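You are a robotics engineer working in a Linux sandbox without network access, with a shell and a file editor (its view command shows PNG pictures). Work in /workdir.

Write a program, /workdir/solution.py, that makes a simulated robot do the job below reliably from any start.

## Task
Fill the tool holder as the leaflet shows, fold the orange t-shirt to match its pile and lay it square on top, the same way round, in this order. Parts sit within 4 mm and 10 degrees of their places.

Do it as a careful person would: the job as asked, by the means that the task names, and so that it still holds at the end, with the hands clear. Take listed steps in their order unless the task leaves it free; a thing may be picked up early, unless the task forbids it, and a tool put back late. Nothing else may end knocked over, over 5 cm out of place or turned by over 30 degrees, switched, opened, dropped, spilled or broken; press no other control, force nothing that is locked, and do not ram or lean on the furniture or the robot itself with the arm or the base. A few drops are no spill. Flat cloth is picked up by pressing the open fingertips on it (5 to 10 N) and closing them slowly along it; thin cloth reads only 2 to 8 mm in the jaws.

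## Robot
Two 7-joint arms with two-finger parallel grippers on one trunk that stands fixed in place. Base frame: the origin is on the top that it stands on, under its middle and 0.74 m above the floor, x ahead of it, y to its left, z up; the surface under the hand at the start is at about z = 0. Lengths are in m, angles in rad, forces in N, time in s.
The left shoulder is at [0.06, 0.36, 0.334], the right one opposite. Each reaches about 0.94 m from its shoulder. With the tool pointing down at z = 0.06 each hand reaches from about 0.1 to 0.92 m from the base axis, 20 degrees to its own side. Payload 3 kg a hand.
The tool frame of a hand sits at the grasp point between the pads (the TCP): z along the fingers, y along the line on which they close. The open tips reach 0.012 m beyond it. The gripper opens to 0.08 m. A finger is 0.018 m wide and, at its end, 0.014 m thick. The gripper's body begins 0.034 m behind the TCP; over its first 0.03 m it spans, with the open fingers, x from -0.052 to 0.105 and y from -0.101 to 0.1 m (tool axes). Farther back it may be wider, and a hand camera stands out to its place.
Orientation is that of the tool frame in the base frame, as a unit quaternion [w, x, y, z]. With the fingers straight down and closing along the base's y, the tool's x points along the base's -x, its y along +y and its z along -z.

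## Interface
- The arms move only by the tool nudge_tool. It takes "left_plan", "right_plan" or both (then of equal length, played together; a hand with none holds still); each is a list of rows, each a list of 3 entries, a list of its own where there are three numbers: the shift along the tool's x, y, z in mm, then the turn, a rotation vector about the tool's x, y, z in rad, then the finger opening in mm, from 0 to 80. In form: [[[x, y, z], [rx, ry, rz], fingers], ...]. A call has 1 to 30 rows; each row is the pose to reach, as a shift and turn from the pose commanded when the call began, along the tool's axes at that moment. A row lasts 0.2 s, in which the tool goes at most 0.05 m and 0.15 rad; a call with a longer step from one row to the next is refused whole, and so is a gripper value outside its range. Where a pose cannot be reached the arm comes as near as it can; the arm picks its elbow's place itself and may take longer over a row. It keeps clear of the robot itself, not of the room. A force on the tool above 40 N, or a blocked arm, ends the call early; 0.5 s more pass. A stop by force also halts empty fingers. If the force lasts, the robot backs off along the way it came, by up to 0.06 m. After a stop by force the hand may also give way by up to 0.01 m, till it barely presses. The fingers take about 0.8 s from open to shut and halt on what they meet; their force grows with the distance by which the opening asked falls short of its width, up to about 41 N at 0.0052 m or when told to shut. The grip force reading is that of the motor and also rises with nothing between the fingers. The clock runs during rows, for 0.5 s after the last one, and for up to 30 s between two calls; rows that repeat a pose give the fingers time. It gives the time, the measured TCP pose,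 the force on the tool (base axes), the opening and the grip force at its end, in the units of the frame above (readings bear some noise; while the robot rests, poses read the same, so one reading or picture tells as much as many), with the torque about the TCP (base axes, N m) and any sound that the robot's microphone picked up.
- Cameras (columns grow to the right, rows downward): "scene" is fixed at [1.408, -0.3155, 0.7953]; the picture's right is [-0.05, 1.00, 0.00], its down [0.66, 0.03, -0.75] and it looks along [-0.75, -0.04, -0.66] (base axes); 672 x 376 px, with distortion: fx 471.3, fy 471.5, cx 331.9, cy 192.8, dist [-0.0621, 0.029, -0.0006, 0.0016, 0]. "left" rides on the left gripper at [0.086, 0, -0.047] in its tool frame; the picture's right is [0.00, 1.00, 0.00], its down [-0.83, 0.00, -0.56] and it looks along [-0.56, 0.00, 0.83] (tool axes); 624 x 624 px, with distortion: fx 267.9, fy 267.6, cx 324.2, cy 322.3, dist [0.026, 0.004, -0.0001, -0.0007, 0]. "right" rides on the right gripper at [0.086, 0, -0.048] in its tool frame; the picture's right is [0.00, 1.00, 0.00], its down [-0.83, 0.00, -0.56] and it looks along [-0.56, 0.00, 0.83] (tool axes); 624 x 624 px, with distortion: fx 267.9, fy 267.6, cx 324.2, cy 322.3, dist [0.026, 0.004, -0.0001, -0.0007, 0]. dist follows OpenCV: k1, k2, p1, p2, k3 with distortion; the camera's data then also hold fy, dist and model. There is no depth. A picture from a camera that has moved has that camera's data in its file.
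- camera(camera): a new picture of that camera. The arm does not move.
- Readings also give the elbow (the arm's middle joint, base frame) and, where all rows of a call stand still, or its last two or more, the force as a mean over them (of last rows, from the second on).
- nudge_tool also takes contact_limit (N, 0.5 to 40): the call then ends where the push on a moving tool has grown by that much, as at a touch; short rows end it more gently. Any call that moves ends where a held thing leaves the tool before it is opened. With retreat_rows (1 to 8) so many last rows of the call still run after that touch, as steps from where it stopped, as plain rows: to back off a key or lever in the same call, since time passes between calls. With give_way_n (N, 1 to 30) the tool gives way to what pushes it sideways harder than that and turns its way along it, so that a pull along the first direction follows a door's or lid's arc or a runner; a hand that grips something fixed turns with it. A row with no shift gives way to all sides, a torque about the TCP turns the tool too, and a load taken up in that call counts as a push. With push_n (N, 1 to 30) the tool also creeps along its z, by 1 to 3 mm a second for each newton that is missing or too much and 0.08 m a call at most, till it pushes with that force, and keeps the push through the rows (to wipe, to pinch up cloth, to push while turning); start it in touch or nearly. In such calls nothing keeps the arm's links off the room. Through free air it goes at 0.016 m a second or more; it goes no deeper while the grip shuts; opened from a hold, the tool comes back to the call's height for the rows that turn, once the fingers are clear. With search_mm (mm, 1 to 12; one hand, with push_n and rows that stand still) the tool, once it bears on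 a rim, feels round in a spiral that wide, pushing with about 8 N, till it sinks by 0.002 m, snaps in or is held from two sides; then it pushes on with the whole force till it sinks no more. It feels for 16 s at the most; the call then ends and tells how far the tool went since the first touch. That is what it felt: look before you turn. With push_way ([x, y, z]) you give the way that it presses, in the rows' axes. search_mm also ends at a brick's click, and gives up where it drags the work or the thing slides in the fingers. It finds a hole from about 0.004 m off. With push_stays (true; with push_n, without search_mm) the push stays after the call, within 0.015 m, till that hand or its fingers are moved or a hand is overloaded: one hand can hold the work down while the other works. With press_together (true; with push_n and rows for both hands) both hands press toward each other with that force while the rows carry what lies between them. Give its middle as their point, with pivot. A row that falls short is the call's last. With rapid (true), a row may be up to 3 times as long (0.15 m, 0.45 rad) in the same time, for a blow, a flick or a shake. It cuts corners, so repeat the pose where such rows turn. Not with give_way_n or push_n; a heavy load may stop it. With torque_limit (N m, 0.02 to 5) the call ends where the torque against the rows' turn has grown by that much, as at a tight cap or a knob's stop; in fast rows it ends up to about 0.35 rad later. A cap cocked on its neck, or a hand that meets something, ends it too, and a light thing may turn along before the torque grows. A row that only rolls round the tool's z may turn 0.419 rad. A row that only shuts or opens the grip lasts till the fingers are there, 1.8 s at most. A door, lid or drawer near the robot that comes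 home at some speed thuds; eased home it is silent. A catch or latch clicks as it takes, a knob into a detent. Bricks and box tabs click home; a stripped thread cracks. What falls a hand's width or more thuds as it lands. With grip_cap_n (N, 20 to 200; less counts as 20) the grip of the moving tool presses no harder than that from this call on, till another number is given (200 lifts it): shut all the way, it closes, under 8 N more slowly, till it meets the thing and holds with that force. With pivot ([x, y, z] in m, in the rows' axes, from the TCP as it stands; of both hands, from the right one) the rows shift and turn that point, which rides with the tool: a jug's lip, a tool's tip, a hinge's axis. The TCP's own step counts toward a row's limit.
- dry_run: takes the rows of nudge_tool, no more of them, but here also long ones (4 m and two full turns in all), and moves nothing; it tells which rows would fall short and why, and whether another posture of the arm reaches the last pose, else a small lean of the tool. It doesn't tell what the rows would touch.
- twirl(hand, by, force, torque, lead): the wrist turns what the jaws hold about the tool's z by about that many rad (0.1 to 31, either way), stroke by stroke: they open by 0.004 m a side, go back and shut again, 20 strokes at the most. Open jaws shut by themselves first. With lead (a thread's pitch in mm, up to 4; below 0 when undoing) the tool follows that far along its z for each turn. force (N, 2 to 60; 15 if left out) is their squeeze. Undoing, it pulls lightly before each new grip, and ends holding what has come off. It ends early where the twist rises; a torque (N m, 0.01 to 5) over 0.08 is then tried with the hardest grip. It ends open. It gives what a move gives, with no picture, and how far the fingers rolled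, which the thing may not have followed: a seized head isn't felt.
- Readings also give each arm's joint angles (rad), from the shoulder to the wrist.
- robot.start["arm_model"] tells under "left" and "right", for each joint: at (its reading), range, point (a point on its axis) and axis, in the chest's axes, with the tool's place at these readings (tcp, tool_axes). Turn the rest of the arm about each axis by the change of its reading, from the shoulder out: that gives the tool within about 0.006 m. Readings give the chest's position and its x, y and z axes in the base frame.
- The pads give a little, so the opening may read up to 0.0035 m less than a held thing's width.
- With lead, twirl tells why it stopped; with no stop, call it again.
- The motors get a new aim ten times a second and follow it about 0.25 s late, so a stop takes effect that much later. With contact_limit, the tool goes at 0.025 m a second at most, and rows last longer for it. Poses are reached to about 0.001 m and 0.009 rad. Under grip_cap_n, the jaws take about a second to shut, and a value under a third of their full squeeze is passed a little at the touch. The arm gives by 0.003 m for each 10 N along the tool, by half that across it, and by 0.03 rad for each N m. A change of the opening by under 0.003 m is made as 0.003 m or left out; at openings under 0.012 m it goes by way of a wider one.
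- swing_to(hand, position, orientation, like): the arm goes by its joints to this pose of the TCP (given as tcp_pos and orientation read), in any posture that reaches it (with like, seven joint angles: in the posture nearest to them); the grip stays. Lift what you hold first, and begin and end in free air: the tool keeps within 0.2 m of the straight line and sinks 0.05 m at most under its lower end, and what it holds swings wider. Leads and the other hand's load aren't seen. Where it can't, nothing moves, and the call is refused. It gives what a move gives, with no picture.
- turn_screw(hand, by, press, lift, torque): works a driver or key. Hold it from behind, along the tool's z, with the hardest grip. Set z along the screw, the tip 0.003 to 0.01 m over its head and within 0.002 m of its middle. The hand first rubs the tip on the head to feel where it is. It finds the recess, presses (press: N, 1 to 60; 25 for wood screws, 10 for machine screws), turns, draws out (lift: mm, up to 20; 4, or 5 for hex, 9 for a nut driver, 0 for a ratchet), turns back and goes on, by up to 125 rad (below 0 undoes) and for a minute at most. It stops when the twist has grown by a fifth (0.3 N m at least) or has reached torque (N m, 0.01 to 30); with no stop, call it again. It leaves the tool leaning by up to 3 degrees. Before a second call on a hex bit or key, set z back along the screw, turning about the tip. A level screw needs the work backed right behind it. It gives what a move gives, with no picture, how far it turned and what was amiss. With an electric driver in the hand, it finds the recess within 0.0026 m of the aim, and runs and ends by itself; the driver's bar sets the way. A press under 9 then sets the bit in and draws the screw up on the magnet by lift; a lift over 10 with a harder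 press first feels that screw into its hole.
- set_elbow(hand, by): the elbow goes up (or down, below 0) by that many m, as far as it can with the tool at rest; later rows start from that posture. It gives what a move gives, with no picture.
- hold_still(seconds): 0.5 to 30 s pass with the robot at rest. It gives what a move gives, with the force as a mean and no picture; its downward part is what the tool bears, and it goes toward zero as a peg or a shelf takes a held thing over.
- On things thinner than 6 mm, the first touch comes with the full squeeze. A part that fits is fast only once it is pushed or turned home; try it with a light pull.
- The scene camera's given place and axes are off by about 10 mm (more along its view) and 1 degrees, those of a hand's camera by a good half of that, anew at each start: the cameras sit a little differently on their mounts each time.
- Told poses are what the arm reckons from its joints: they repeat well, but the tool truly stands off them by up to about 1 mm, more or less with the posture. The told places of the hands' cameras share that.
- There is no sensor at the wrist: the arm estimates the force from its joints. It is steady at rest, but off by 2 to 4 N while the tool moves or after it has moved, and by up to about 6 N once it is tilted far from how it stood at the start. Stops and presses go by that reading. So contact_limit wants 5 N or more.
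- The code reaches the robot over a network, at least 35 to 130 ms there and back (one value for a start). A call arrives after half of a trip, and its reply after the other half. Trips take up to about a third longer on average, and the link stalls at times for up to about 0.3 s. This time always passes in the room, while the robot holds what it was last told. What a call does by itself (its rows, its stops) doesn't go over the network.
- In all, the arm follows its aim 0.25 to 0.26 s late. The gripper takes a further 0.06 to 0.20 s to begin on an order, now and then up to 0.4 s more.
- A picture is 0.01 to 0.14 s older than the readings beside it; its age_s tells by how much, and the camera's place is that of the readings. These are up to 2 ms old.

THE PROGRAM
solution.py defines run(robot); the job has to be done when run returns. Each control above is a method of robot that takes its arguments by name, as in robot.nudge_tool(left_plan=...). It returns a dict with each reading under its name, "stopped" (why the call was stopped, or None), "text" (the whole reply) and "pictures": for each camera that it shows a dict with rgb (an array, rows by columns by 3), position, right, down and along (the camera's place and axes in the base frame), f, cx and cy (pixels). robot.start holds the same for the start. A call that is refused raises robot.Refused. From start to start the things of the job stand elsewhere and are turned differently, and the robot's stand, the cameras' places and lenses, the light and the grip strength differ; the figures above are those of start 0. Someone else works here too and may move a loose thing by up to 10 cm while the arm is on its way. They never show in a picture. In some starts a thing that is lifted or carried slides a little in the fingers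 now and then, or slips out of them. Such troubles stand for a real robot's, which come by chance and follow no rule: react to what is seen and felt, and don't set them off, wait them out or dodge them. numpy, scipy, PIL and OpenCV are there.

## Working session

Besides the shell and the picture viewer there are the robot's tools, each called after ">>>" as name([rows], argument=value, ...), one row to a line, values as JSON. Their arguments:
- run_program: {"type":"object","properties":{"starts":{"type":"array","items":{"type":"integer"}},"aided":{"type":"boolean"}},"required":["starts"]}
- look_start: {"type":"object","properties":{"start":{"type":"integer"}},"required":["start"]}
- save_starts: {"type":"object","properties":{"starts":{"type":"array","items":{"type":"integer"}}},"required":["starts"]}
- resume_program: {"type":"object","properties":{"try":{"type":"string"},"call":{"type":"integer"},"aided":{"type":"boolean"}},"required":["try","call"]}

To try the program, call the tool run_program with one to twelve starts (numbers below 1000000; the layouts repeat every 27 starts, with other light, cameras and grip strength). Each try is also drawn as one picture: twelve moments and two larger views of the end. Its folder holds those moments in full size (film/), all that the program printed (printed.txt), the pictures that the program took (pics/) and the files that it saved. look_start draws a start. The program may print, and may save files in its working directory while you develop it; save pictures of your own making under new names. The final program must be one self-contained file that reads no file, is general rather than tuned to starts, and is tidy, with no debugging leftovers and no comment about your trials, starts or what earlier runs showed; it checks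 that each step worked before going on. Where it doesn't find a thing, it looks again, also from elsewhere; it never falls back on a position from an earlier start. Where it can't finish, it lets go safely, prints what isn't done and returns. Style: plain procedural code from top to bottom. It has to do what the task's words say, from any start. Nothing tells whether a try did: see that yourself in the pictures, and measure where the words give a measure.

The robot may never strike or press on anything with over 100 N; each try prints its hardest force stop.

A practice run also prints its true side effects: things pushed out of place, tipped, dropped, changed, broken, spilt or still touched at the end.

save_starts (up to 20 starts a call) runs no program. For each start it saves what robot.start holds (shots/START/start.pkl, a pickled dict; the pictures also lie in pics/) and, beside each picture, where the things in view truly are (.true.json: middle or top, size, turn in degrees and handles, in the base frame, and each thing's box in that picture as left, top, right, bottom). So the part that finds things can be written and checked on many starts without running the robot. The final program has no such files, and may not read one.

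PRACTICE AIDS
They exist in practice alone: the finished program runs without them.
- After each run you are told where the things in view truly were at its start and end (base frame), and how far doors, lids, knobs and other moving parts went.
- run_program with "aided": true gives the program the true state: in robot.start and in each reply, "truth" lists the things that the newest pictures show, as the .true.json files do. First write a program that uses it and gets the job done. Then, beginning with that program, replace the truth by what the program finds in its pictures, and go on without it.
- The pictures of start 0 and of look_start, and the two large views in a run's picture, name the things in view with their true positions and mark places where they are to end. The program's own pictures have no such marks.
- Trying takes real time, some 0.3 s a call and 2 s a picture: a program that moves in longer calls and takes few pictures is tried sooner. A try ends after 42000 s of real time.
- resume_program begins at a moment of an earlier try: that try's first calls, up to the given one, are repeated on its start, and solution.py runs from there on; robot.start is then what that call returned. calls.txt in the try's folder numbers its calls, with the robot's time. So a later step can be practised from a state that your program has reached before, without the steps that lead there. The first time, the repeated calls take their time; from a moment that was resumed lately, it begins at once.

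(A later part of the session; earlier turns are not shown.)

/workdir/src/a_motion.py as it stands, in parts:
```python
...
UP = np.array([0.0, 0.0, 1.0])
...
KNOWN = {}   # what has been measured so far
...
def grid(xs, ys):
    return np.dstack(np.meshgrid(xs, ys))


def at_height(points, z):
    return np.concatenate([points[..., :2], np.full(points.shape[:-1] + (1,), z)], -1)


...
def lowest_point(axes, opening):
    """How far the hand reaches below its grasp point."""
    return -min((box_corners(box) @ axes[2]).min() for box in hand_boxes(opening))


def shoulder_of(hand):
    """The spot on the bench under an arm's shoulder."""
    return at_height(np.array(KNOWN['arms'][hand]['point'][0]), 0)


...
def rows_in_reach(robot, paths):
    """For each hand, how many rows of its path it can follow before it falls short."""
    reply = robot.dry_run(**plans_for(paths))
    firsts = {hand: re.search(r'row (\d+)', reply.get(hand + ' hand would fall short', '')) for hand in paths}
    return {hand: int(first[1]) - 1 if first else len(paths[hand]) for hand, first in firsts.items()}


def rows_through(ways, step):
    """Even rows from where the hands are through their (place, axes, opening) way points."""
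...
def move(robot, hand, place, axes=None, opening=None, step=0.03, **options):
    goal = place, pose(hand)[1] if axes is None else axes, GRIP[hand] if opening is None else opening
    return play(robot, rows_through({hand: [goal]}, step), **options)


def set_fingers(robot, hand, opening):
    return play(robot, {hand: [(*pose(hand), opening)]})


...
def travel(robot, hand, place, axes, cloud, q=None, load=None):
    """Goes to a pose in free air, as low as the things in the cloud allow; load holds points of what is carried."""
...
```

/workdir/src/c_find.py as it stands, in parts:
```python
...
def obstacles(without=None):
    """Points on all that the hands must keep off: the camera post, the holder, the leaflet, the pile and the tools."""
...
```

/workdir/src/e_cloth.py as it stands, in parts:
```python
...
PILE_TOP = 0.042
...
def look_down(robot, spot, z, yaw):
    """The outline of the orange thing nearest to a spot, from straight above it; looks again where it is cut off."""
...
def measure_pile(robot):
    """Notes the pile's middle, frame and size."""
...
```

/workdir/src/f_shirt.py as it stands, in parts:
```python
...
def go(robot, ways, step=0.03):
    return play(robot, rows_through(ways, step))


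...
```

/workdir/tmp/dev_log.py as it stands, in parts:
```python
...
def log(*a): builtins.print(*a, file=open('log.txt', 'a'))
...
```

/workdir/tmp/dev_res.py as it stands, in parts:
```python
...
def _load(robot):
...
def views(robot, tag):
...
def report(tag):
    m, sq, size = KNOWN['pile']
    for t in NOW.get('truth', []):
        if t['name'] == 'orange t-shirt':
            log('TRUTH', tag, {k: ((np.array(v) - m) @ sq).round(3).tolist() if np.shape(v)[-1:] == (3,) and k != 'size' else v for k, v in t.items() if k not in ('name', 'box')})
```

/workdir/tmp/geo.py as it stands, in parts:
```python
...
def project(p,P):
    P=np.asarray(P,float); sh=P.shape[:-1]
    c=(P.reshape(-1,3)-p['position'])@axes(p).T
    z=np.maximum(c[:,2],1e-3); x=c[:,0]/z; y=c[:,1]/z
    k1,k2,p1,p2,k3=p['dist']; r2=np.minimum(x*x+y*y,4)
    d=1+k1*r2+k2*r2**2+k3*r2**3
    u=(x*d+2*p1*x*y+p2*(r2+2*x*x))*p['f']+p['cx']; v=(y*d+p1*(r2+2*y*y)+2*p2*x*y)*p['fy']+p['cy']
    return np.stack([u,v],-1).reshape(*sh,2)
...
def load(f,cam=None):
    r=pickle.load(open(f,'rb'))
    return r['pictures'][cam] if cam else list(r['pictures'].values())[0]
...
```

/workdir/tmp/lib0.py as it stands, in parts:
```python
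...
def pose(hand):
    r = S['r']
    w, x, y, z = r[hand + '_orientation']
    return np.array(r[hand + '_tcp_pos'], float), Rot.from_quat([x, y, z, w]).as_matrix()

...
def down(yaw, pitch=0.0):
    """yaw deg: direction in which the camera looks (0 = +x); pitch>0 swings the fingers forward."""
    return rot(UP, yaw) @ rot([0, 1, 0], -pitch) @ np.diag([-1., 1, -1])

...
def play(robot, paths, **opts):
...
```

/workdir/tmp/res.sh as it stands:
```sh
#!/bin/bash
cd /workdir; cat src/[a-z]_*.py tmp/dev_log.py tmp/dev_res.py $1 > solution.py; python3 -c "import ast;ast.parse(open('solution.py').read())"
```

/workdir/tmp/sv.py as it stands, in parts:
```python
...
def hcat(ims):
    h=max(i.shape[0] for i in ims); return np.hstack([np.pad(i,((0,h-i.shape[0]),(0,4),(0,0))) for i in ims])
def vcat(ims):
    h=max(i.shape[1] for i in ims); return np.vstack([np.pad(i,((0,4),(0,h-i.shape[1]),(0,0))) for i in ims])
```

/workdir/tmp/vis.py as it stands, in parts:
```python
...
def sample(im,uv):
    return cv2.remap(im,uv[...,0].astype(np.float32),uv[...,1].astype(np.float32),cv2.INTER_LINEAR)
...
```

View /workdir/runs/075_start114/film.png

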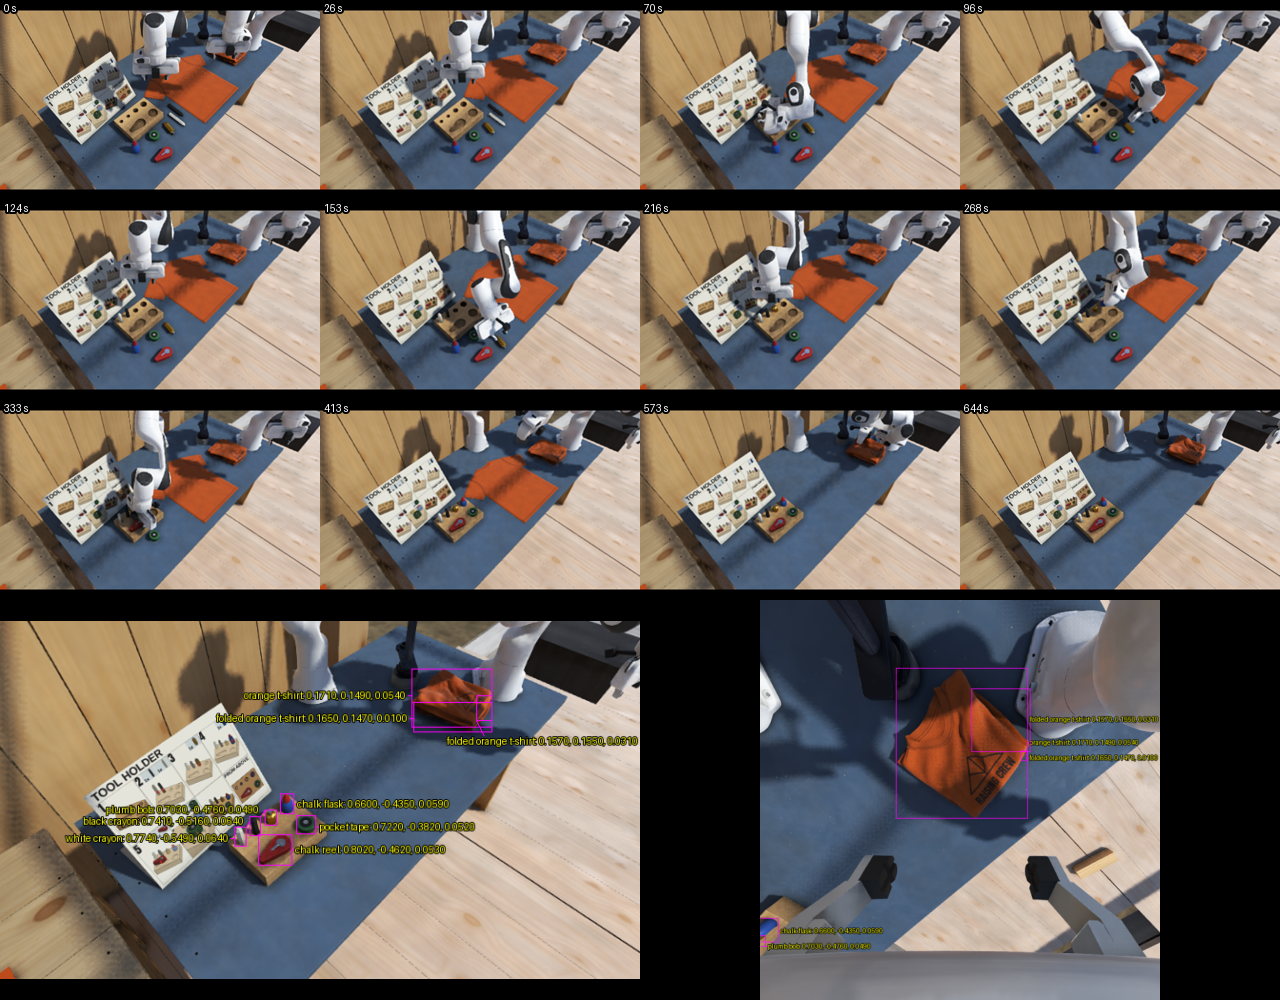

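```bash
cd /workdir; cat > tmp/dev_x.py <<'EOF'

def cross(robot, x, pts, opening, lean=20, **opt):
    middle, square, size = KNOWN['pile']
    hand = square @ down(90, lean)
    set_fingers(robot, 'right', opening)
    way = [(middle + square @ [x, y, PILE_TOP + z + lowest_point(hand, opening)], hand, opening) for y, z in pts]
    travel(robot, 'right', at_height(way[0][0], 0.125), hand, obstacles())
    go(robot, {'right': [way[0]]}, 0.015)
    path = rows_through({'right': way[1:]}, 0.005)
    n = rows_in_reach(robot, {'right': path['right'][:30]})['right']; log('reach', n, len(path['right']))
    play(robot, {'right': path['right'][:n]})
    move(robot, 'right', pose('right')[0] + 0.045 * UP)
    move(robot, 'right', pose('right')[0] + square @ [0.06, -0.1, 0.03])

def run(robot):
    robot, shirt = _load(robot)
    m, sq, _ = KNOWN['pile']
    Y0 = (pose('right')[0] - m) @ sq[:, 1] - 0.01
    log('Y0', Y0, 'room', (shoulder_of('left') - m) @ sq)
    move(robot, 'right', pose('right')[0] + sq @ [0.06, -0.1, 0.05])
    cross(robot, -0.06, [(0.04, 0.044), (0.07, 0.026), (0.095, 0.016), (0.115, 0.012)], 40)
    views(robot, '1'); report('1')
    cross(robot, -0.06, [(0.0, 0.035), (-0.005, 0.010), (-0.02, 0.010), (-0.022, 0.03)], 40, 0)
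    views(robot, '2'); report('2')
EOF
bash tmp/res.sh tmp/dev_x.py
```

```text
(no output)
```

>>> resume_program(try="074_start114", call=354, aided=true)

```text
start 114: the program ran to its end; ended at 657 s after 49 calls; force stops 0; side effects: none; picture: runs/079_start114/film.png
truly, at the start (base frame, m): chalk reel middle [0.949, -0.332, 0.016], turned 126.0 degrees; pocket tape middle [0.844, -0.376, 0.015], turned 126.0 degrees; plumb bob middle [0.795, -0.298, 0.013], turned 125.0 degrees; white crayon middle [0.74, -0.251, 0.009], turned 135.0 degrees; black crayon middle [0.676, -0.253, 0.009], turned 134.0 degrees; chalk flask middle [0.918, -0.465, 0.051], turned 134.0 degrees; orange t-shirt middle [0.453, -0.155, 0.002], its own corners (two of the hem, then the upper outer ends) [[0.508, 0.158, 0.002], [0.766, -0.1, 0.003], [0.558, -0.439, 0.003], [0.169, -0.051, 0.003]], the middle of its top edge [0.295, -0.313, 0.002], 100% lying open; tool holder leaflet middle [0.66, -0.696, 0.133], turned 141.0 degrees
truly, at the end (base frame, m): chalk reel middle [0.802, -0.462, 0.053], turned 135.0 degrees; pocket tape middle [0.722, -0.382, 0.052], turned -88.0 degrees; plumb bob middle [0.703, -0.476, 0.049], turned 0.0 degrees; white crayon middle [0.774, -0.549, 0.064], turned -3.0 degrees; black crayon middle [0.741, -0.516, 0.064], turned -13.0 degrees; chalk flask middle [0.66, -0.435, 0.059], turned 89.0 degrees; orange t-shirt middle [0.171, 0.149, 0.053], its own corners (two of the hem, then the upper outer ends) [[0.13, 0.045, 0.051], [0.075, 0.087, 0.056], [0.111, 0.157, 0.05], [0.213, 0.109, 0.051]], the middle of its top edge [0.095, 0.062, 0.05], 27% lying open; folded orange t-shirt middle [0.157, 0.155, 0.031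], turned 145.0 degrees; folded orange t-shirt middle [0.165, 0.147, 0.01], turned 142.0 degrees
```

>>> resume_program(try="074_start119", call=359, aided=true)

```text
start 119: the program ran to its end; ended at 644 s after 45 calls; force stops 0; side effects: none; picture: runs/080_start119/film.png
truly, at the start (base frame, m): chalk reel middle [0.9, -0.365, 0.016], turned 123.0 degrees; pocket tape middle [0.798, -0.385, 0.015], turned 141.0 degrees; plumb bob middle [0.785, -0.292, 0.013], turned 140.0 degrees; white crayon middle [0.729, -0.274, 0.009], turned 132.0 degrees; black crayon middle [0.624, -0.295, 0.009], turned 116.0 degrees; chalk flask middle [0.878, -0.486, 0.051], turned 130.0 degrees; orange t-shirt middle [0.418, -0.19, 0.002], its own corners (two of the hem, then the upper outer ends) [[0.473, 0.122, 0.002], [0.73, -0.136, 0.003], [0.522, -0.474, 0.003], [0.134, -0.086, 0.003]], the middle of its top edge [0.26, -0.349, 0.002], 100% lying open
truly, at the end (base frame, m): chalk reel middle [0.766, -0.498, 0.053], turned 136.0 degrees; pocket tape middle [0.686, -0.419, 0.052], turned -172.0 degrees; plumb bob middle [0.667, -0.511, 0.048], turned -14.0 degrees; white crayon middle [0.74, -0.584, 0.064], turned -3.0 degrees; black crayon middle [0.706, -0.551, 0.064], turned -11.0 degrees; chalk flask middle [0.626, -0.471, 0.059], turned 90.0 degrees; orange t-shirt middle [0.179, 0.181, 0.052], its own corners (two of the hem, then the upper outer ends) [[0.096, 0.092, 0.051], [0.063, 0.17, 0.052], [0.162, 0.151, 0.046], [0.132, 0.197, 0.052]], the middle of its top edge [0.07, 0.142, 0.05], 28% lying open; folded orange t-shirt middle [0.176, 0.186, 0.031], turned 120.0 degrees; folded orange t-shirt middle [0.178, 0.186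, 0.01], turned 117.0 degrees
```

>>> resume_program(try="074_start124", call=306, aided=true)

```text
start 124: the program ran to its end; ended at 592 s after 49 calls; force stops 0; side effects: none; picture: runs/081_start124/film.png
truly, at the start (base frame, m): chalk reel middle [0.907, -0.341, 0.016], turned 130.0 degrees; pocket tape middle [0.83, -0.376, 0.015], turned 130.0 degrees; plumb bob middle [0.762, -0.335, 0.013], turned 133.0 degrees; white crayon middle [0.69, -0.322, 0.009], turned 134.0 degrees; black crayon middle [0.648, -0.254, 0.009], turned 130.0 degrees; chalk flask middle [0.866, -0.433, 0.051], turned 132.0 degrees; orange t-shirt middle [0.418, -0.19, 0.002], its own corners (two of the hem, then the upper outer ends) [[0.473, 0.122, 0.002], [0.73, -0.136, 0.003], [0.522, -0.474, 0.003], [0.134, -0.086, 0.003]], the middle of its top edge [0.259, -0.349, 0.002], 100% lying open; tool holder leaflet middle [0.568, -0.758, 0.133], turned 133.0 degrees
truly, at the end (base frame, m): chalk reel middle [0.765, -0.497, 0.053], turned 136.0 degrees; pocket tape middle [0.685, -0.417, 0.052], turned 158.0 degrees; plumb bob middle [0.668, -0.513, 0.049], turned -43.0 degrees; white crayon middle [0.74, -0.584, 0.064], turned -2.0 degrees; black crayon middle [0.705, -0.551, 0.064], turned -3.0 degrees; chalk flask middle [0.626, -0.472, 0.059], turned 115.0 degrees; orange t-shirt middle [0.193, 0.147, 0.053], its own corners (two of the hem, then the upper outer ends) [[0.166, 0.029, 0.05], [0.108, 0.057, 0.059], [0.154, 0.152, 0.05], [0.143, 0.143, 0.061]], the middle of its top edge [0.133, 0.051, 0.049], 28% lying open; folded orange t-shirt middle [0.187, 0.146, 0.031], turned 154.0 degrees; folded orange t-shirt middle [0.195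, 0.141, 0.01], turned 151.0 degrees
```

>>> resume_program(try="067_start84", call=368, aided=true)

```text
start 84: the program ran to its end; ended at 672 s after 46 calls; force stops 0; side effects: none; picture: runs/082_start84/film.png
truly, at the start (base frame, m): chalk reel middle [0.875, -0.331, 0.016], turned 138.0 degrees; pocket tape middle [0.825, -0.422, 0.015], turned 147.0 degrees; plumb bob middle [0.768, -0.311, 0.013], turned 125.0 degrees; white crayon middle [0.749, -0.253, 0.009], turned 130.0 degrees; black crayon middle [0.645, -0.344, 0.009], turned 133.0 degrees; chalk flask middle [0.867, -0.498, 0.051], turned 106.0 degrees; orange t-shirt middle [0.418, -0.19, 0.002], its own corners (two of the hem, then the upper outer ends) [[0.473, 0.122, 0.002], [0.73, -0.136, 0.003], [0.522, -0.474, 0.003], [0.134, -0.086, 0.003]], the middle of its top edge [0.259, -0.349, 0.002], 100% lying open; tool holder leaflet middle [0.578, -0.757, 0.133], turned 131.0 degrees
truly, at the end (base frame, m): chalk reel middle [0.765, -0.497, 0.053], turned 135.0 degrees; pocket tape middle [0.686, -0.418, 0.052], turned 47.0 degrees; plumb bob middle [0.666, -0.514, 0.049], turned 79.0 degrees; white crayon middle [0.738, -0.583, 0.064], turned 5.0 degrees; black crayon middle [0.705, -0.55, 0.064], turned -17.0 degrees; chalk flask middle [0.625, -0.471, 0.059], turned 36.0 degrees; orange t-shirt middle [0.176, 0.144, 0.052], its own corners (two of the hem, then the upper outer ends) [[0.102, 0.04, 0.048], [0.047, 0.115, 0.052], [0.14, 0.211, 0.051], [0.124, 0.163, 0.063]], the middle of its top edge [0.074, 0.091, 0.049], 29% lying open; folded orange t-shirt middle [0.178, 0.14, 0.031], turned 127.0 degrees; folded orange t-shirt middle [0.177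, 0.144, 0.01], turned 124.0 degrees
```

```bash
cd /workdir; cat > tmp/lastn.sh <<'EOF'
#!/bin/bash
cd /workdir; rs=$(ls -t runs | head -$1 | sort)
for r in $rs; do echo == $r; grep -E 'TRUTH|reach|STOP|Y0|NOTE' runs/$r/log.txt | sed -E "s/'own_corners.*'lies_open': [0-9.]+, //" | cut -c1-260; done; cd tmp; python3 side.py $rs
EOF
bash tmp/lastn.sh 4
```

```text
== 079_start114
Y0 0.03436796507426192 room [0.1087 0.2015 0.    ]
reach 18 18
TRUTH 1 {'centre': [0.002, -0.012, 0.053], 'corners': [[0.104, 0.083, 0.046], [-0.094, 0.11, 0.055], [-0.116, -0.116, 0.044], [0.113, -0.117, 0.048]], 'top_z': 0.075, 'neck': [-0.111, 0.002, 0.049]}
reach 15 15
TRUTH 2 {'centre': [0.002, -0.012, 0.053], 'corners': [[0.104, 0.083, 0.046], [-0.097, 0.107, 0.059], [-0.116, -0.116, 0.044], [0.113, -0.117, 0.046]], 'top_z': 0.074, 'neck': [-0.113, -0.001, 0.05]}
== 080_start119
Y0 0.043449500111171394 room [-0.0191  0.2078  0.    ]
reach 9 19
TRUTH 1 {'centre': [-0.001, -0.006, 0.052], 'corners': [[-0.112, 0.102, 0.049], [-0.125, -0.11, 0.05], [0.102, -0.118, 0.053], [0.108, 0.082, 0.057]], 'top_z': 0.078, 'neck': [-0.116, 0.015, 0.049]}
reach 13 13
TRUTH 2 {'centre': [-0.002, -0.006, 0.052], 'corners': [[-0.112, 0.102, 0.048], [-0.124, -0.11, 0.05], [0.103, -0.118, 0.049], [0.108, 0.082, 0.057]], 'top_z': 0.078, 'neck': [-0.116, 0.012, 0.05]}
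== 081_start124
Y0 0.0451500616151386 room [0.1348 0.2073 0.    ]
reach 18 18
TRUTH 1 {'centre': [0.004, -0.005, 0.053], 'corners': [[0.106, 0.092, 0.058], [-0.099, 0.107, 0.053], [-0.118, -0.114, 0.048], [0.113, -0.104, 0.066]], 'top_z': 0.075, 'neck': [-0.109, 0.008, 0.049]}
reach 14 14
TRUTH 2 {'centre': [0.004, -0.007, 0.053], 'corners': [[0.105, 0.092, 0.059], [-0.101, 0.102, 0.059], [-0.118, -0.115, 0.047], [0.115, -0.105, 0.064]], 'top_z': 0.074, 'neck': [-0.109, 0.004, 0.049]}
== 082_start84
Y0 0.057826323914771514 room [0.0368 0.2473 0.    ]
reach 18 18
TRUTH 1 {'centre': [-0.0, 0.005, 0.052], 'corners': [[-0.115, 0.111, 0.038], [-0.124, -0.109, 0.041], [0.101, -0.105, 0.06], [0.106, 0.096, 0.053]], 'top_z': 0.076, 'neck': [-0.113, 0.025, 0.049]}
reach 14 14
TRUTH 2 {'centre': [0.0, 0.005, 0.052], 'corners': [[-0.115, 0.111, 0.038], [-0.124, -0.109, 0.041], [0.102, -0.106, 0.057], [0.106, 0.096, 0.053]], 'top_z': 0.074, 'neck': [-0.113, 0.023, 0.049]}
```

View /workdir/tmp/o.png

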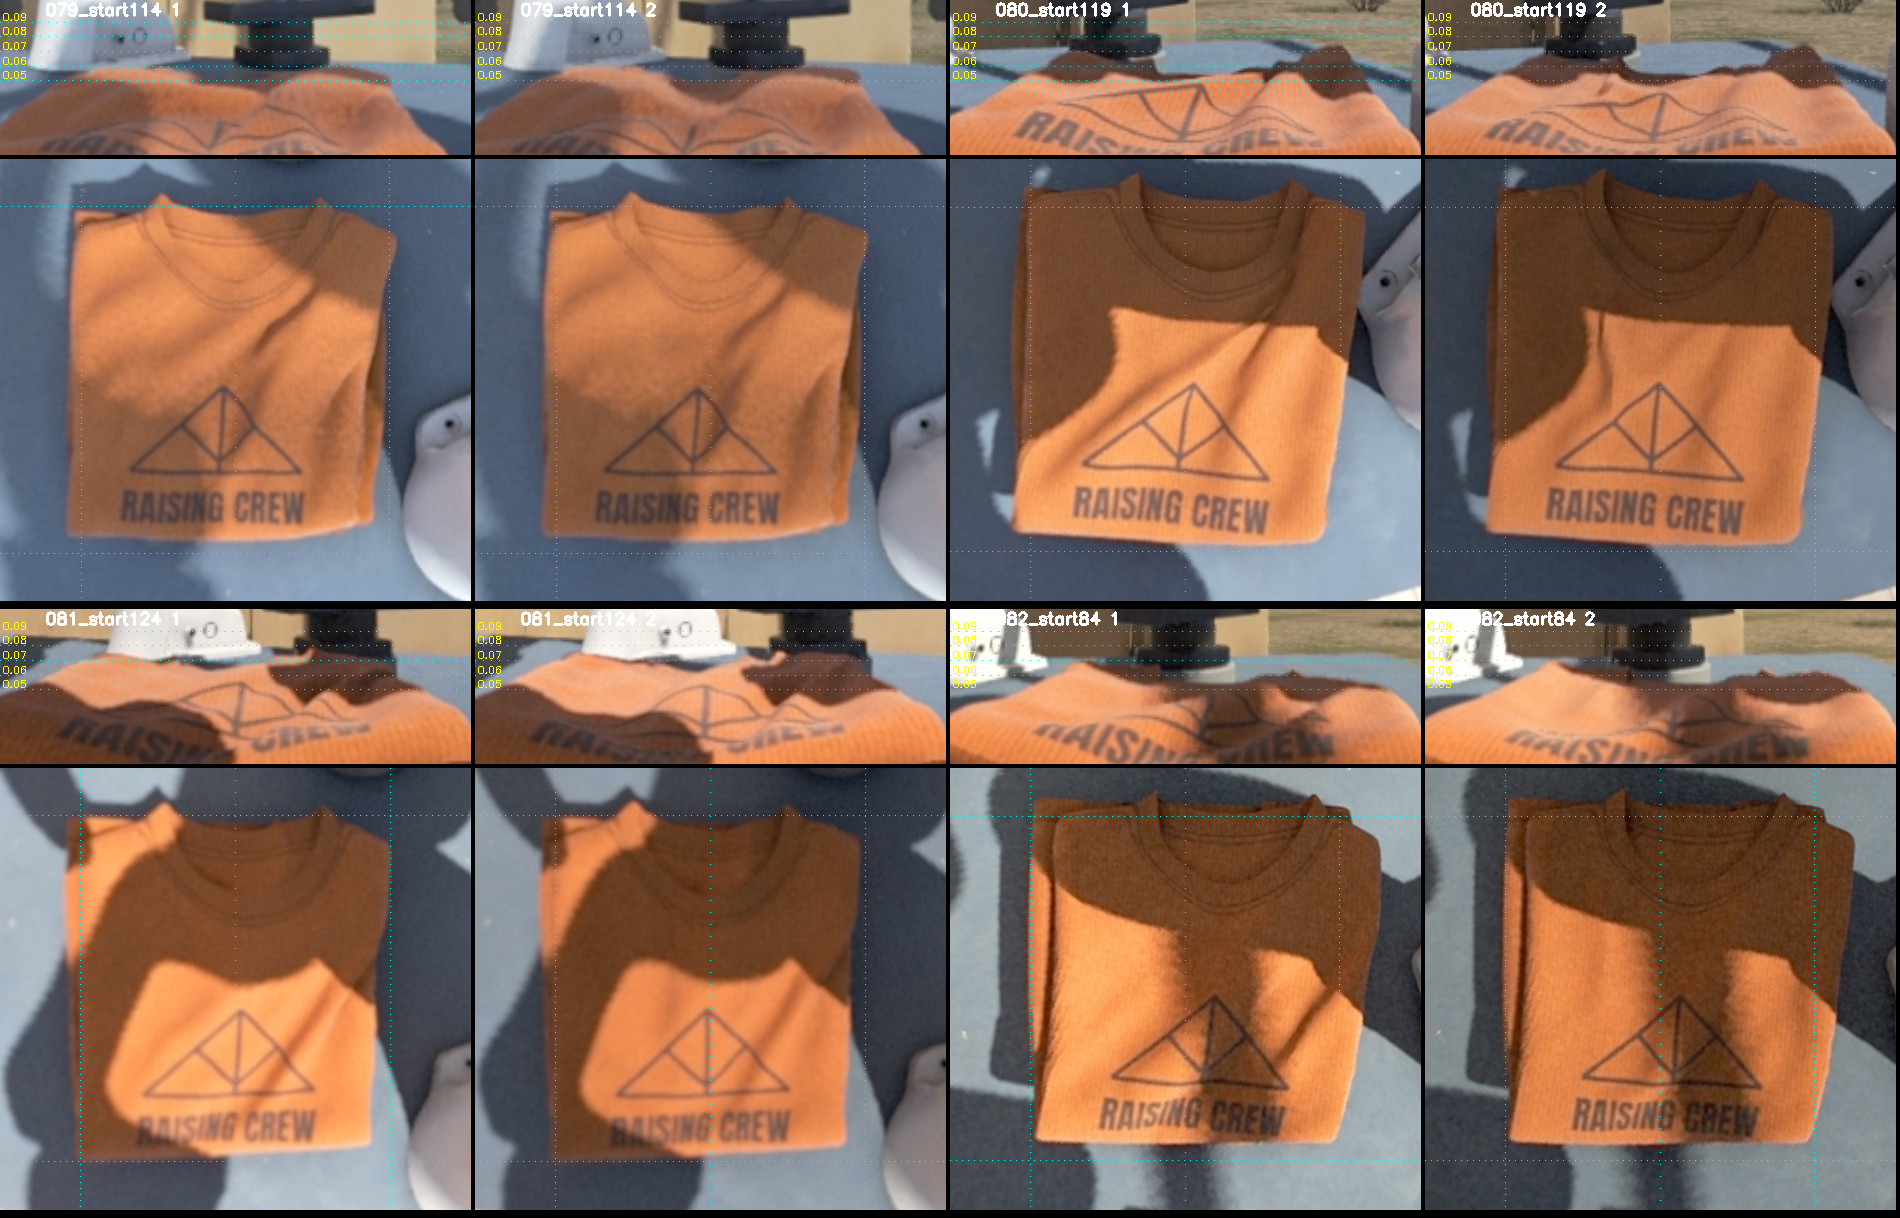

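```bash
cd /workdir; cat > tmp/dev_x.py <<'EOF'

def way_of(x, pts, lean=15):
    middle, square, size = KNOWN['pile']
    hand = square @ down(90, lean)
    return [(middle + square @ [x, y, PILE_TOP + z + lowest_point(hand, 40)], hand, 40) for y, z in pts]

def pat(robot, y0):
    set_fingers(robot, 'right', 40)
    place, hand, _ = way_of(-0.06, [(0, 0.065)])[0]
    travel(robot, 'right', place, hand, obstacles())
    ys = np.arange(0, y0 + 0.062, 0.004)
    n = rows_in_reach(robot, {'right': way_of(-0.06, [(y, 0.016) for y in ys[-25:]])})['right']
    end = ys[-25:][n - 1]; log('reach', n, end)
    go(robot, {'right': way_of(-0.06, [(end - 0.06, 0.05), (end - 0.025, 0.027), (end, 0.015), (end - 0.003, 0.05)])}, 0.006)

def back(robot, pts):
    set_fingers(robot, 'right', 40)
    place, hand, _ = way_of(-0.06, [(pts[0][0], 0.065)])[0]
    travel(robot, 'right', place, hand, obstacles())
    go(robot, {'right': way_of(-0.06, pts)}, 0.005)

def run(robot):
    robot, shirt = _load(robot)
    m, sq, _ = KNOWN['pile']
    Y0 = (pose('right')[0] - m) @ sq[:, 1] - 0.01
    log('Y0', Y0, 'room', (shoulder_of('left') - m) @ sq)
    move(robot, 'right', pose('right')[0] + sq @ [0.06, -0.1, 0.05])
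    pat(robot, Y0)
    views(robot, '1'); report('1')
    back(robot, [(-0.04, 0.035), (-0.048, 0.010), (-0.065, 0.010), (-0.08, 0.02), (-0.085, 0.05)])
    views(robot, '2'); report('2')
EOF
bash tmp/res.sh tmp/dev_x.py
```

```text
(no output)
```

>>> resume_program(try="074_start114", call=354, aided=true)

```text
start 114: the program ran to its end; ended at 656 s after 43 calls; force stops 0; side effects: none; picture: runs/083_start114/film.png
truly, at the start (base frame, m): chalk reel middle [0.949, -0.332, 0.016], turned 126.0 degrees; pocket tape middle [0.844, -0.376, 0.015], turned 126.0 degrees; plumb bob middle [0.795, -0.298, 0.013], turned 125.0 degrees; white crayon middle [0.74, -0.251, 0.009], turned 135.0 degrees; black crayon middle [0.676, -0.253, 0.009], turned 134.0 degrees; chalk flask middle [0.918, -0.465, 0.051], turned 134.0 degrees; orange t-shirt middle [0.453, -0.155, 0.002], its own corners (two of the hem, then the upper outer ends) [[0.508, 0.158, 0.002], [0.766, -0.1, 0.003], [0.558, -0.439, 0.003], [0.169, -0.051, 0.003]], the middle of its top edge [0.295, -0.313, 0.002], 100% lying open; tool holder leaflet middle [0.66, -0.696, 0.133], turned 141.0 degrees
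truly, at the end (base frame, m): chalk reel middle [0.802, -0.462, 0.053], turned 135.0 degrees; pocket tape middle [0.722, -0.382, 0.052], turned -88.0 degrees; plumb bob middle [0.703, -0.476, 0.049], turned 0.0 degrees; white crayon middle [0.774, -0.549, 0.064], turned -3.0 degrees; black crayon middle [0.741, -0.516, 0.064], turned -13.0 degrees; chalk flask middle [0.66, -0.435, 0.059], turned 89.0 degrees; orange t-shirt middle [0.175, 0.146, 0.053], its own corners (two of the hem, then the upper outer ends) [[0.138, 0.038, 0.051], [0.076, 0.085, 0.055], [0.111, 0.157, 0.05], [0.217, 0.105, 0.05]], the middle of its top edge [0.11, 0.051, 0.049], 28% lying open; folded orange t-shirt middle [0.157, 0.155, 0.031], turned 145.0 degrees; folded orange t-shirt middle [0.165, 0.147, 0.01], turned 142.0 degrees
```

>>> resume_program(try="074_start119", call=359, aided=true)

```text
start 119: the program ran to its end; ended at 637 s after 41 calls; force stops 0; side effects: none; picture: runs/084_start119/film.png
truly, at the start (base frame, m): chalk reel middle [0.9, -0.365, 0.016], turned 123.0 degrees; pocket tape middle [0.798, -0.385, 0.015], turned 141.0 degrees; plumb bob middle [0.785, -0.292, 0.013], turned 140.0 degrees; white crayon middle [0.729, -0.274, 0.009], turned 132.0 degrees; black crayon middle [0.624, -0.295, 0.009], turned 116.0 degrees; chalk flask middle [0.878, -0.486, 0.051], turned 130.0 degrees; orange t-shirt middle [0.418, -0.19, 0.002], its own corners (two of the hem, then the upper outer ends) [[0.473, 0.122, 0.002], [0.73, -0.136, 0.003], [0.522, -0.474, 0.003], [0.134, -0.086, 0.003]], the middle of its top edge [0.26, -0.349, 0.002], 100% lying open
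truly, at the end (base frame, m): chalk reel middle [0.766, -0.498, 0.053], turned 136.0 degrees; pocket tape middle [0.686, -0.419, 0.052], turned -172.0 degrees; plumb bob middle [0.667, -0.511, 0.048], turned -14.0 degrees; white crayon middle [0.74, -0.584, 0.064], turned -3.0 degrees; black crayon middle [0.706, -0.551, 0.064], turned -11.0 degrees; chalk flask middle [0.626, -0.471, 0.059], turned 90.0 degrees; orange t-shirt middle [0.179, 0.182, 0.052], its own corners (two of the hem, then the upper outer ends) [[0.096, 0.092, 0.051], [0.063, 0.17, 0.052], [0.162, 0.151, 0.046], [0.132, 0.197, 0.052]], the middle of its top edge [0.069, 0.145, 0.05], 28% lying open; folded orange t-shirt middle [0.176, 0.186, 0.031], turned 120.0 degrees; folded orange t-shirt middle [0.178, 0.186, 0.01], turned 117.0 degrees
```

>>> resume_program(try="074_start124", call=306, aided=true)

```text
start 124: the program ran to its end; ended at 590 s after 43 calls; force stops 0; side effects: none; picture: runs/085_start124/film.png
truly, at the start (base frame, m): chalk reel middle [0.907, -0.341, 0.016], turned 130.0 degrees; pocket tape middle [0.83, -0.376, 0.015], turned 130.0 degrees; plumb bob middle [0.762, -0.335, 0.013], turned 133.0 degrees; white crayon middle [0.69, -0.322, 0.009], turned 134.0 degrees; black crayon middle [0.648, -0.254, 0.009], turned 130.0 degrees; chalk flask middle [0.866, -0.433, 0.051], turned 132.0 degrees; orange t-shirt middle [0.418, -0.19, 0.002], its own corners (two of the hem, then the upper outer ends) [[0.473, 0.122, 0.002], [0.73, -0.136, 0.003], [0.522, -0.474, 0.003], [0.134, -0.086, 0.003]], the middle of its top edge [0.259, -0.349, 0.002], 100% lying open; tool holder leaflet middle [0.568, -0.758, 0.133], turned 133.0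 degrees
truly, at the end (base frame, m): chalk reel middle [0.765, -0.497, 0.053], turned 136.0 degrees; pocket tape middle [0.685, -0.417, 0.052], turned 158.0 degrees; plumb bob middle [0.668, -0.513, 0.049], turned -43.0 degrees; white crayon middle [0.74, -0.584, 0.064], turned -2.0 degrees; black crayon middle [0.705, -0.551, 0.064], turned -3.0 degrees; chalk flask middle [0.626, -0.472, 0.059], turned 115.0 degrees; orange t-shirt middle [0.194, 0.146, 0.053], its own corners (two of the hem, then the upper outer ends) [[0.171, 0.026, 0.049], [0.112, 0.056, 0.058], [0.154, 0.152, 0.05], [0.143, 0.142, 0.061]], the middle of its top edge [0.142, 0.045, 0.05], 28% lying open; folded orange t-shirt middle [0.187, 0.146, 0.031], turned 154.0 degrees; folded orange t-shirt middle [0.195, 0.141, 0.01], turned 151.0 degrees
```

>>> resume_program(try="067_start84", call=368, aided=true)

```text
start 84: the program ran to its end; ended at 674 s after 41 calls; force stops 0; side effects: none; picture: runs/086_start84/film.png
truly, at the start (base frame, m): chalk reel middle [0.875, -0.331, 0.016], turned 138.0 degrees; pocket tape middle [0.825, -0.422, 0.015], turned 147.0 degrees; plumb bob middle [0.768, -0.311, 0.013], turned 125.0 degrees; white crayon middle [0.749, -0.253, 0.009], turned 130.0 degrees; black crayon middle [0.645, -0.344, 0.009], turned 133.0 degrees; chalk flask middle [0.867, -0.498, 0.051], turned 106.0 degrees; orange t-shirt middle [0.418, -0.19, 0.002], its own corners (two of the hem, then the upper outer ends) [[0.473, 0.122, 0.002], [0.73, -0.136, 0.003], [0.522, -0.474, 0.003], [0.134, -0.086, 0.003]], the middle of its top edge [0.259, -0.349, 0.002], 100% lying open; tool holder leaflet middle [0.578, -0.757, 0.133], turned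 131.0 degrees
truly, at the end (base frame, m): chalk reel middle [0.765, -0.497, 0.053], turned 135.0 degrees; pocket tape middle [0.686, -0.418, 0.052], turned 47.0 degrees; plumb bob middle [0.666, -0.514, 0.049], turned 79.0 degrees; white crayon middle [0.738, -0.583, 0.064], turned 5.0 degrees; black crayon middle [0.705, -0.55, 0.064], turned -17.0 degrees; chalk flask middle [0.625, -0.471, 0.059], turned 36.0 degrees; orange t-shirt middle [0.178, 0.141, 0.052], its own corners (two of the hem, then the upper outer ends) [[0.104, 0.037, 0.047], [0.048, 0.113, 0.052], [0.14, 0.21, 0.051], [0.127, 0.156, 0.062]], the middle of its top edge [0.081, 0.081, 0.048], 29% lying open; folded orange t-shirt middle [0.178, 0.14, 0.031], turned 127.0 degrees; folded orange t-shirt middle [0.177, 0.144, 0.01], turned 124.0 degrees
```

```bash
cd /workdir; bash tmp/lastn.sh 4
```

```text
== 083_start114
Y0 0.03436796507426192 room [0.1087 0.2015 0.    ]
reach 25 0.096
TRUTH 1 {'centre': [0.002, -0.012, 0.054], 'corners': [[0.104, 0.083, 0.046], [-0.096, 0.111, 0.063], [-0.116, -0.116, 0.044], [0.113, -0.117, 0.048]], 'top_z': 0.075, 'neck': [-0.111, 0.002, 0.049]}
TRUTH 2 {'centre': [0.002, -0.017, 0.053], 'corners': [[0.105, 0.082, 0.048], [-0.1, 0.097, 0.06], [-0.116, -0.116, 0.037], [0.112, -0.118, 0.048]], 'top_z': 0.076, 'neck': [-0.113, -0.02, 0.049]}
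== 084_start119
Y0 0.043449500111171394 room [-0.0191  0.2078  0.    ]
reach 16 0.068
TRUTH 1 {'centre': [-0.001, -0.006, 0.052], 'corners': [[-0.112, 0.102, 0.048], [-0.125, -0.11, 0.05], [0.101, -0.117, 0.054], [0.108, 0.082, 0.057]], 'top_z': 0.075, 'neck': [-0.115, 0.015, 0.05]}
      text ['right hand out of reach, approached as far as the arm can: row 10 (row 10: the arm would meet the other arm; short by 0.003 m and 0.017 rad)']
TRUTH 2 {'centre': [-0.001, -0.006, 0.052], 'corners': [[-0.112, 0.102, 0.048], [-0.125, -0.11, 0.05], [0.101, -0.117, 0.054], [0.108, 0.082, 0.057]], 'top_z': 0.075, 'neck': [-0.115, 0.015, 0.05]}
== 085_start124
Y0 0.0451500616151386 room [0.1348 0.2073 0.    ]
reach 25 0.10400000000000001
TRUTH 1 {'centre': [0.004, -0.005, 0.053], 'corners': [[0.105, 0.092, 0.058], [-0.1, 0.106, 0.06], [-0.118, -0.114, 0.048], [0.115, -0.104, 0.065]], 'top_z': 0.075, 'neck': [-0.109, 0.005, 0.049]}
TRUTH 2 {'centre': [0.003, -0.008, 0.053], 'corners': [[0.105, 0.092, 0.059], [-0.101, 0.098, 0.053], [-0.118, -0.117, 0.046], [0.117, -0.106, 0.061]], 'top_z': 0.075, 'neck': [-0.111, -0.007, 0.05]}
== 086_start84
Y0 0.057826323914771514 room [0.0368 0.2473 0.    ]
reach 25 0.116
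TRUTH 1 {'centre': [0.0, 0.005, 0.052], 'corners': [[-0.116, 0.109, 0.044], [-0.124, -0.109, 0.041], [0.106, -0.104, 0.068], [0.106, 0.096, 0.053]], 'top_z': 0.074, 'neck': [-0.113, 0.022, 0.049]}
TRUTH 2 {'centre': [0.0, 0.001, 0.052], 'corners': [[-0.116, 0.109, 0.043], [-0.124, -0.11, 0.039], [0.109, -0.105, 0.062], [0.106, 0.096, 0.055]], 'top_z': 0.074, 'neck': [-0.113, 0.011, 0.048]}
```

View /workdir/tmp/o.png

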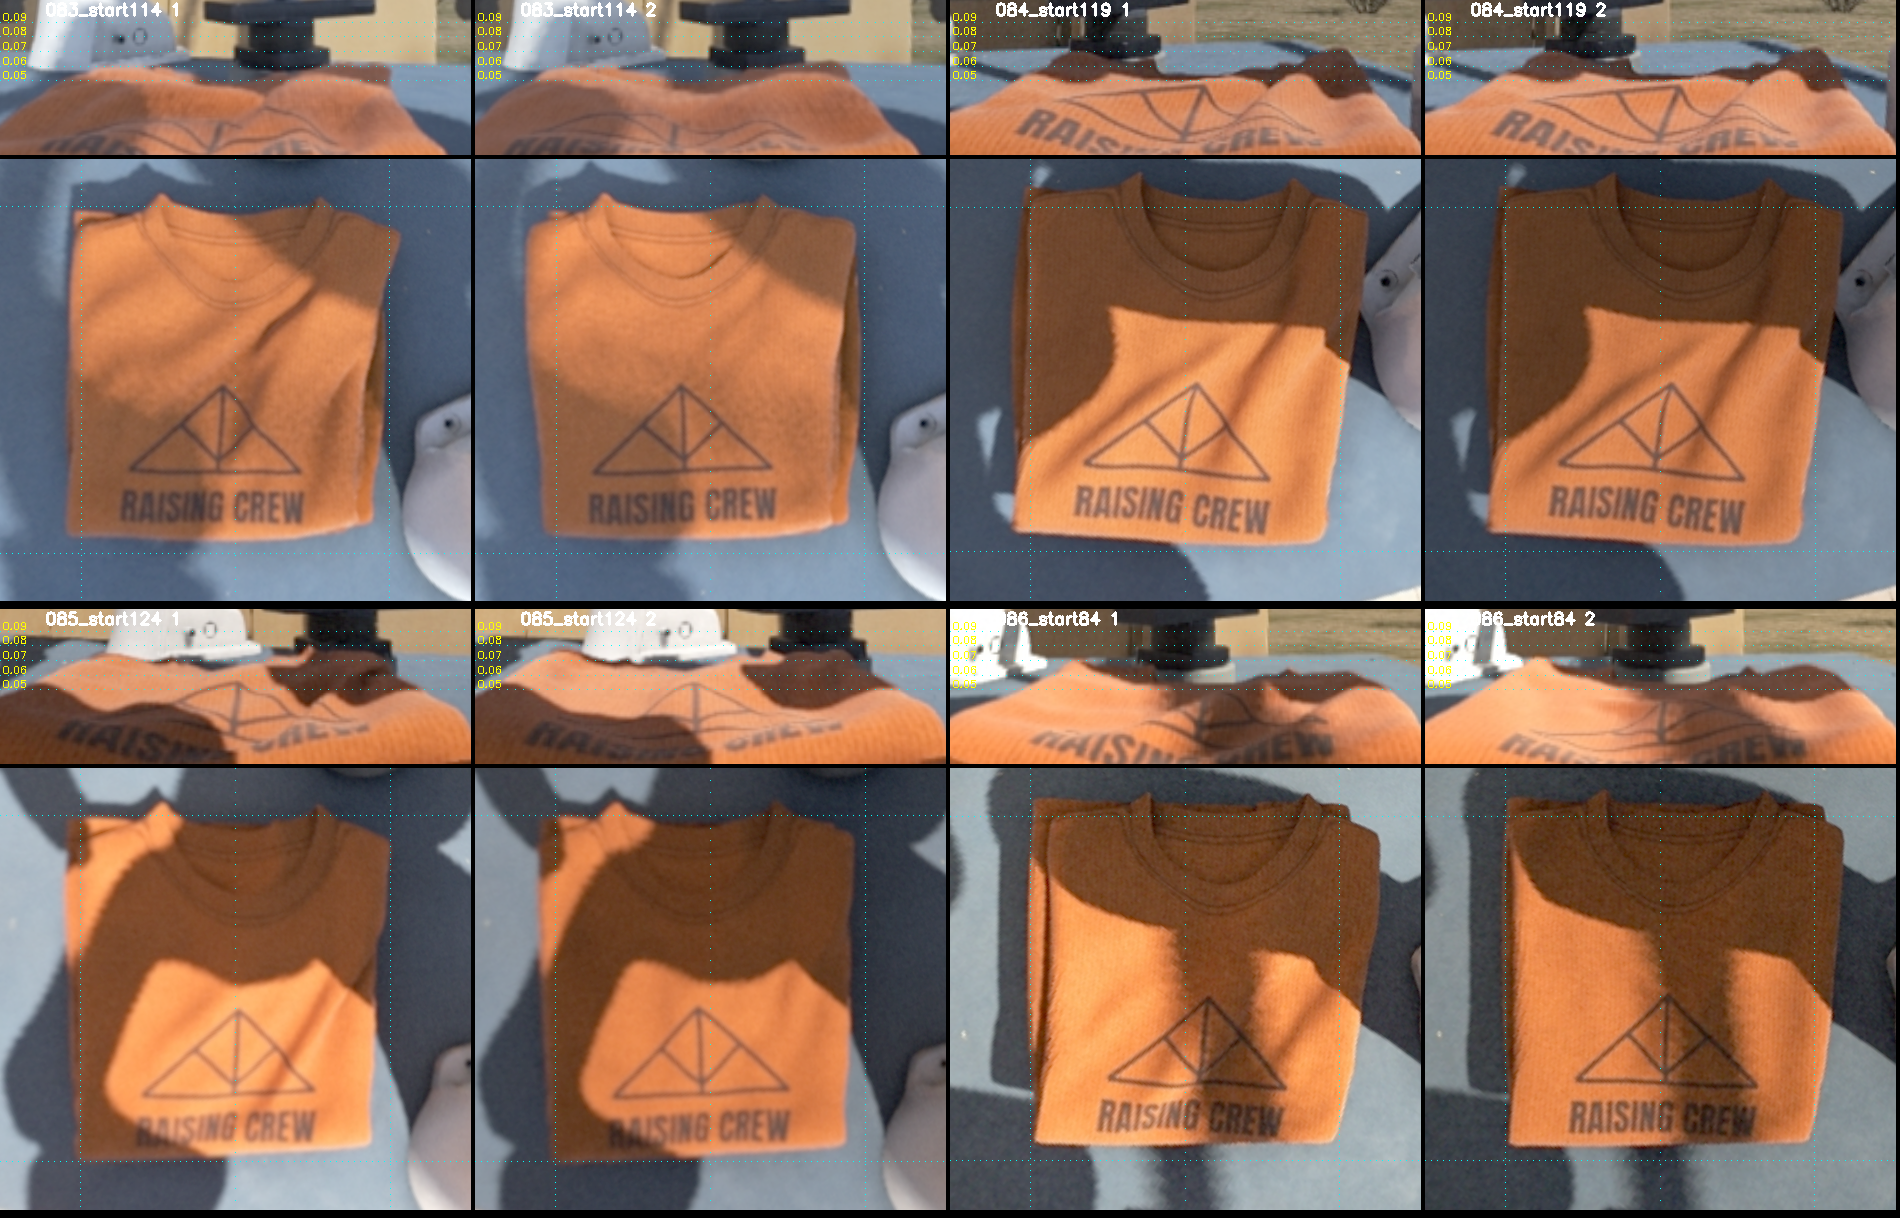

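```bash
cd /workdir; grep -n -A14 "TRUTH 1" runs/084_start119/log.txt | cut -c1-220; cat tmp/dd.py; ls runs/074_start114 | tail -32
```

```text
23:TRUTH 1 {'centre': [-0.001, -0.006, 0.052], 'corners': [[-0.112, 0.102, 0.048], [-0.125, -0.11, 0.05], [0.101, -0.117, 0.054], [0.108, 0.082, 0.057]], 'top_z': 0.075, 'own_corners': [[-0.118, -0.044, 0.051], [-0.109, 
24-22 610.8 back:1528>set_fingers:215 | r [0.2454, 0.1871, 0.3793] F[0.1, 1.4, 1.3] w0.0398
25-23 REFUSED swing_to back:1530>travel:259>swing:226 it found no way there; nothing moved
26-24 REFUSED swing_to back:1530>travel:259>swing:226 it found no way there; nothing moved
27-25 612.2 back:1530>travel:259>swing:226 | r [0.2252, 0.1991, 0.3436] F[0.0, -0.8, 1.1] w0.0398
28-26 REFUSED swing_to back:1530>travel:259>swing:226 it found no way there; nothing moved
29-27 614.9 back:1531>go:1078 | r [0.2111, 0.186, 0.3017] F[0.0, 0.6, 1.5] w0.0398
30-      text ['right hand out of reach, approached as far as the arm can: row 10 (row 10: the arm would meet the other arm; short by 0.003 m and 0.017 rad)']
31-28 617.0 views:1499>travel:259>swing:226 | r [0.3669, -0.0506, 0.25] F[0.1, 0.6, -0.5] w0.0398
32-29 617.8 views:1499>travel:259>move:211 | r [0.3669, -0.0503, 0.25] F[0.1, 0.6, -0.4] w0.0398
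33-30 618.6 views:1500>set_fingers:215 | l [0.4006, 0.5499, 0.2506] F[-0.2, 0.9, 0.2] w0.0799
34-31 621.4 views:1501>travel:259>swing:226 | l [0.4093, 0.4206, 0.1899] F[-0.3, -0.1, 1.0] w0.0799
35-32 624.1 views:1501>travel:259>swing:226 | l [0.3695, 0.2944, 0.1452] F[-0.4, 0.7, 1.6] w0.0799
36-33 624.9 views:1501>travel:259>move:211 | l [0.3705, 0.2936, 0.145] F[-0.6, 1.0, 1.6] w0.0799
37-35 626.5 views:1505>top_view:1493>look_down:1017>set_fingers:215 | r [0.3668, -0.0502, 0.25] F[-0.6, 0.8, -0.8] w0.0797
import sys,glob,pickle,time; sys.path.insert(0,'/workdir/tmp')
exec(''.join(open(f).read() for f in sorted(glob.glob('/workdir/src/[a-y]_*.py'))))
np.set_printoptions(linewidth=200,suppress=True,precision=4)
def load(f):
    d=pickle.load(open(glob.glob('/workdir/runs/'+f+'*.pkl')[0] if not f.startswith('/') else f,'rb'))
    NOW.clear(); NOW.update(d['now']); KNOWN.clear(); KNOWN.update(d['known']); PLACES.clear(); PLACES.update(d['places'])
    p=d['picture']
    if 'free' not in p: p['free']=free_pixels(p,*pose('right'),NOW['right_width'])
    return d
def true_thing(name): return next((t for t in NOW['truth'] if t['name']==name),None)
def save(f,im): cv2.imwrite(f,im[...,::-1])
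13_pick_up.pkl
14_look_round.pkl
15_pick_up.pkl
16_look_round.pkl
17_pick_up.pkl
18_look_round.pkl
19_pick_up.pkl
20_look_round.pkl
21_pick_up.pkl
22_look_round.pkl
23_find_shirts.pkl
24_look_down.pkl
25_look_down.pkl
30_look_down.pkl
31_look_down.pkl
32_look_down.pkl
33_look_down.pkl
calls.txt
film.png
log.txt
printed.txt
side_end_a.pkl
side_end_c.pkl
solution.py
state_258_measure_pile.pkl
state_262_measure_shirt.pkl
state_279_measure_shirt.pkl
state_295_measure_shirt.pkl
state_306_measure_shirt.pkl
state_323_measure_shirt.pkl
state_327_measure_pile.pkl
state_340_measure_shirt.pkl
```

```bash
cd /workdir/tmp; cat > t_collar0.py <<'EOF'
from sv import *
cells=[]
for r in sorted(glob.glob('/workdir/runs/074_*'))[:8]:
    fs=sorted(glob.glob(r+'/*look_down.pkl'))
    last=pickle.load(open(fs[-1],'rb')); m,sq,size=last['known']['pile']
    call=int(os.path.basename(sorted(glob.glob(r+'/state_*measure_pile.pkl'))[-1])[6:9])
    pile=[d for d in (pickle.load(open(f,'rb')) for f in fs) if d['call']<=call][-1]
    col=[]
    for d,z in ((pile,0.042),(last,0.058)):
        p=d['picture']
        g=grid(np.arange(-0.14,0.0,0.0006),np.arange(-0.13,0.13,0.0012)*1.0)
        g=grid(np.arange(-0.12,0.12,0.00052),np.arange(-0.14,-0.02,0.00052))
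        loc=np.dstack([g[...,1],g[...,0],0*g[...,0]+z]); px=project(p,m+loc@sq.T)
        im=sample(p['rgb'],px); col.append((255*(im/255.)**0.6).astype(np.uint8))
        red=np.log(cv2.GaussianBlur(p['rgb'][...,0].astype(np.float32),(0,0),0.7)+4)
        ink=sample(cv2.morphologyEx(red,cv2.MORPH_BLACKHAT,np.ones((5,5))),px)
        col.append(np.dstack([np.clip(ink*1500,0,255).astype(np.uint8)]*3))
    cells.append(vcat(col))
cv2.imwrite('o.png',vcat([hcat(cells[i:i+4]) for i in range(0,len(cells),4)])[...,::-1])
EOF
sed -i '1i import os' t_collar0.py; python3 t_collar0.py
```

```text
(no output)
```

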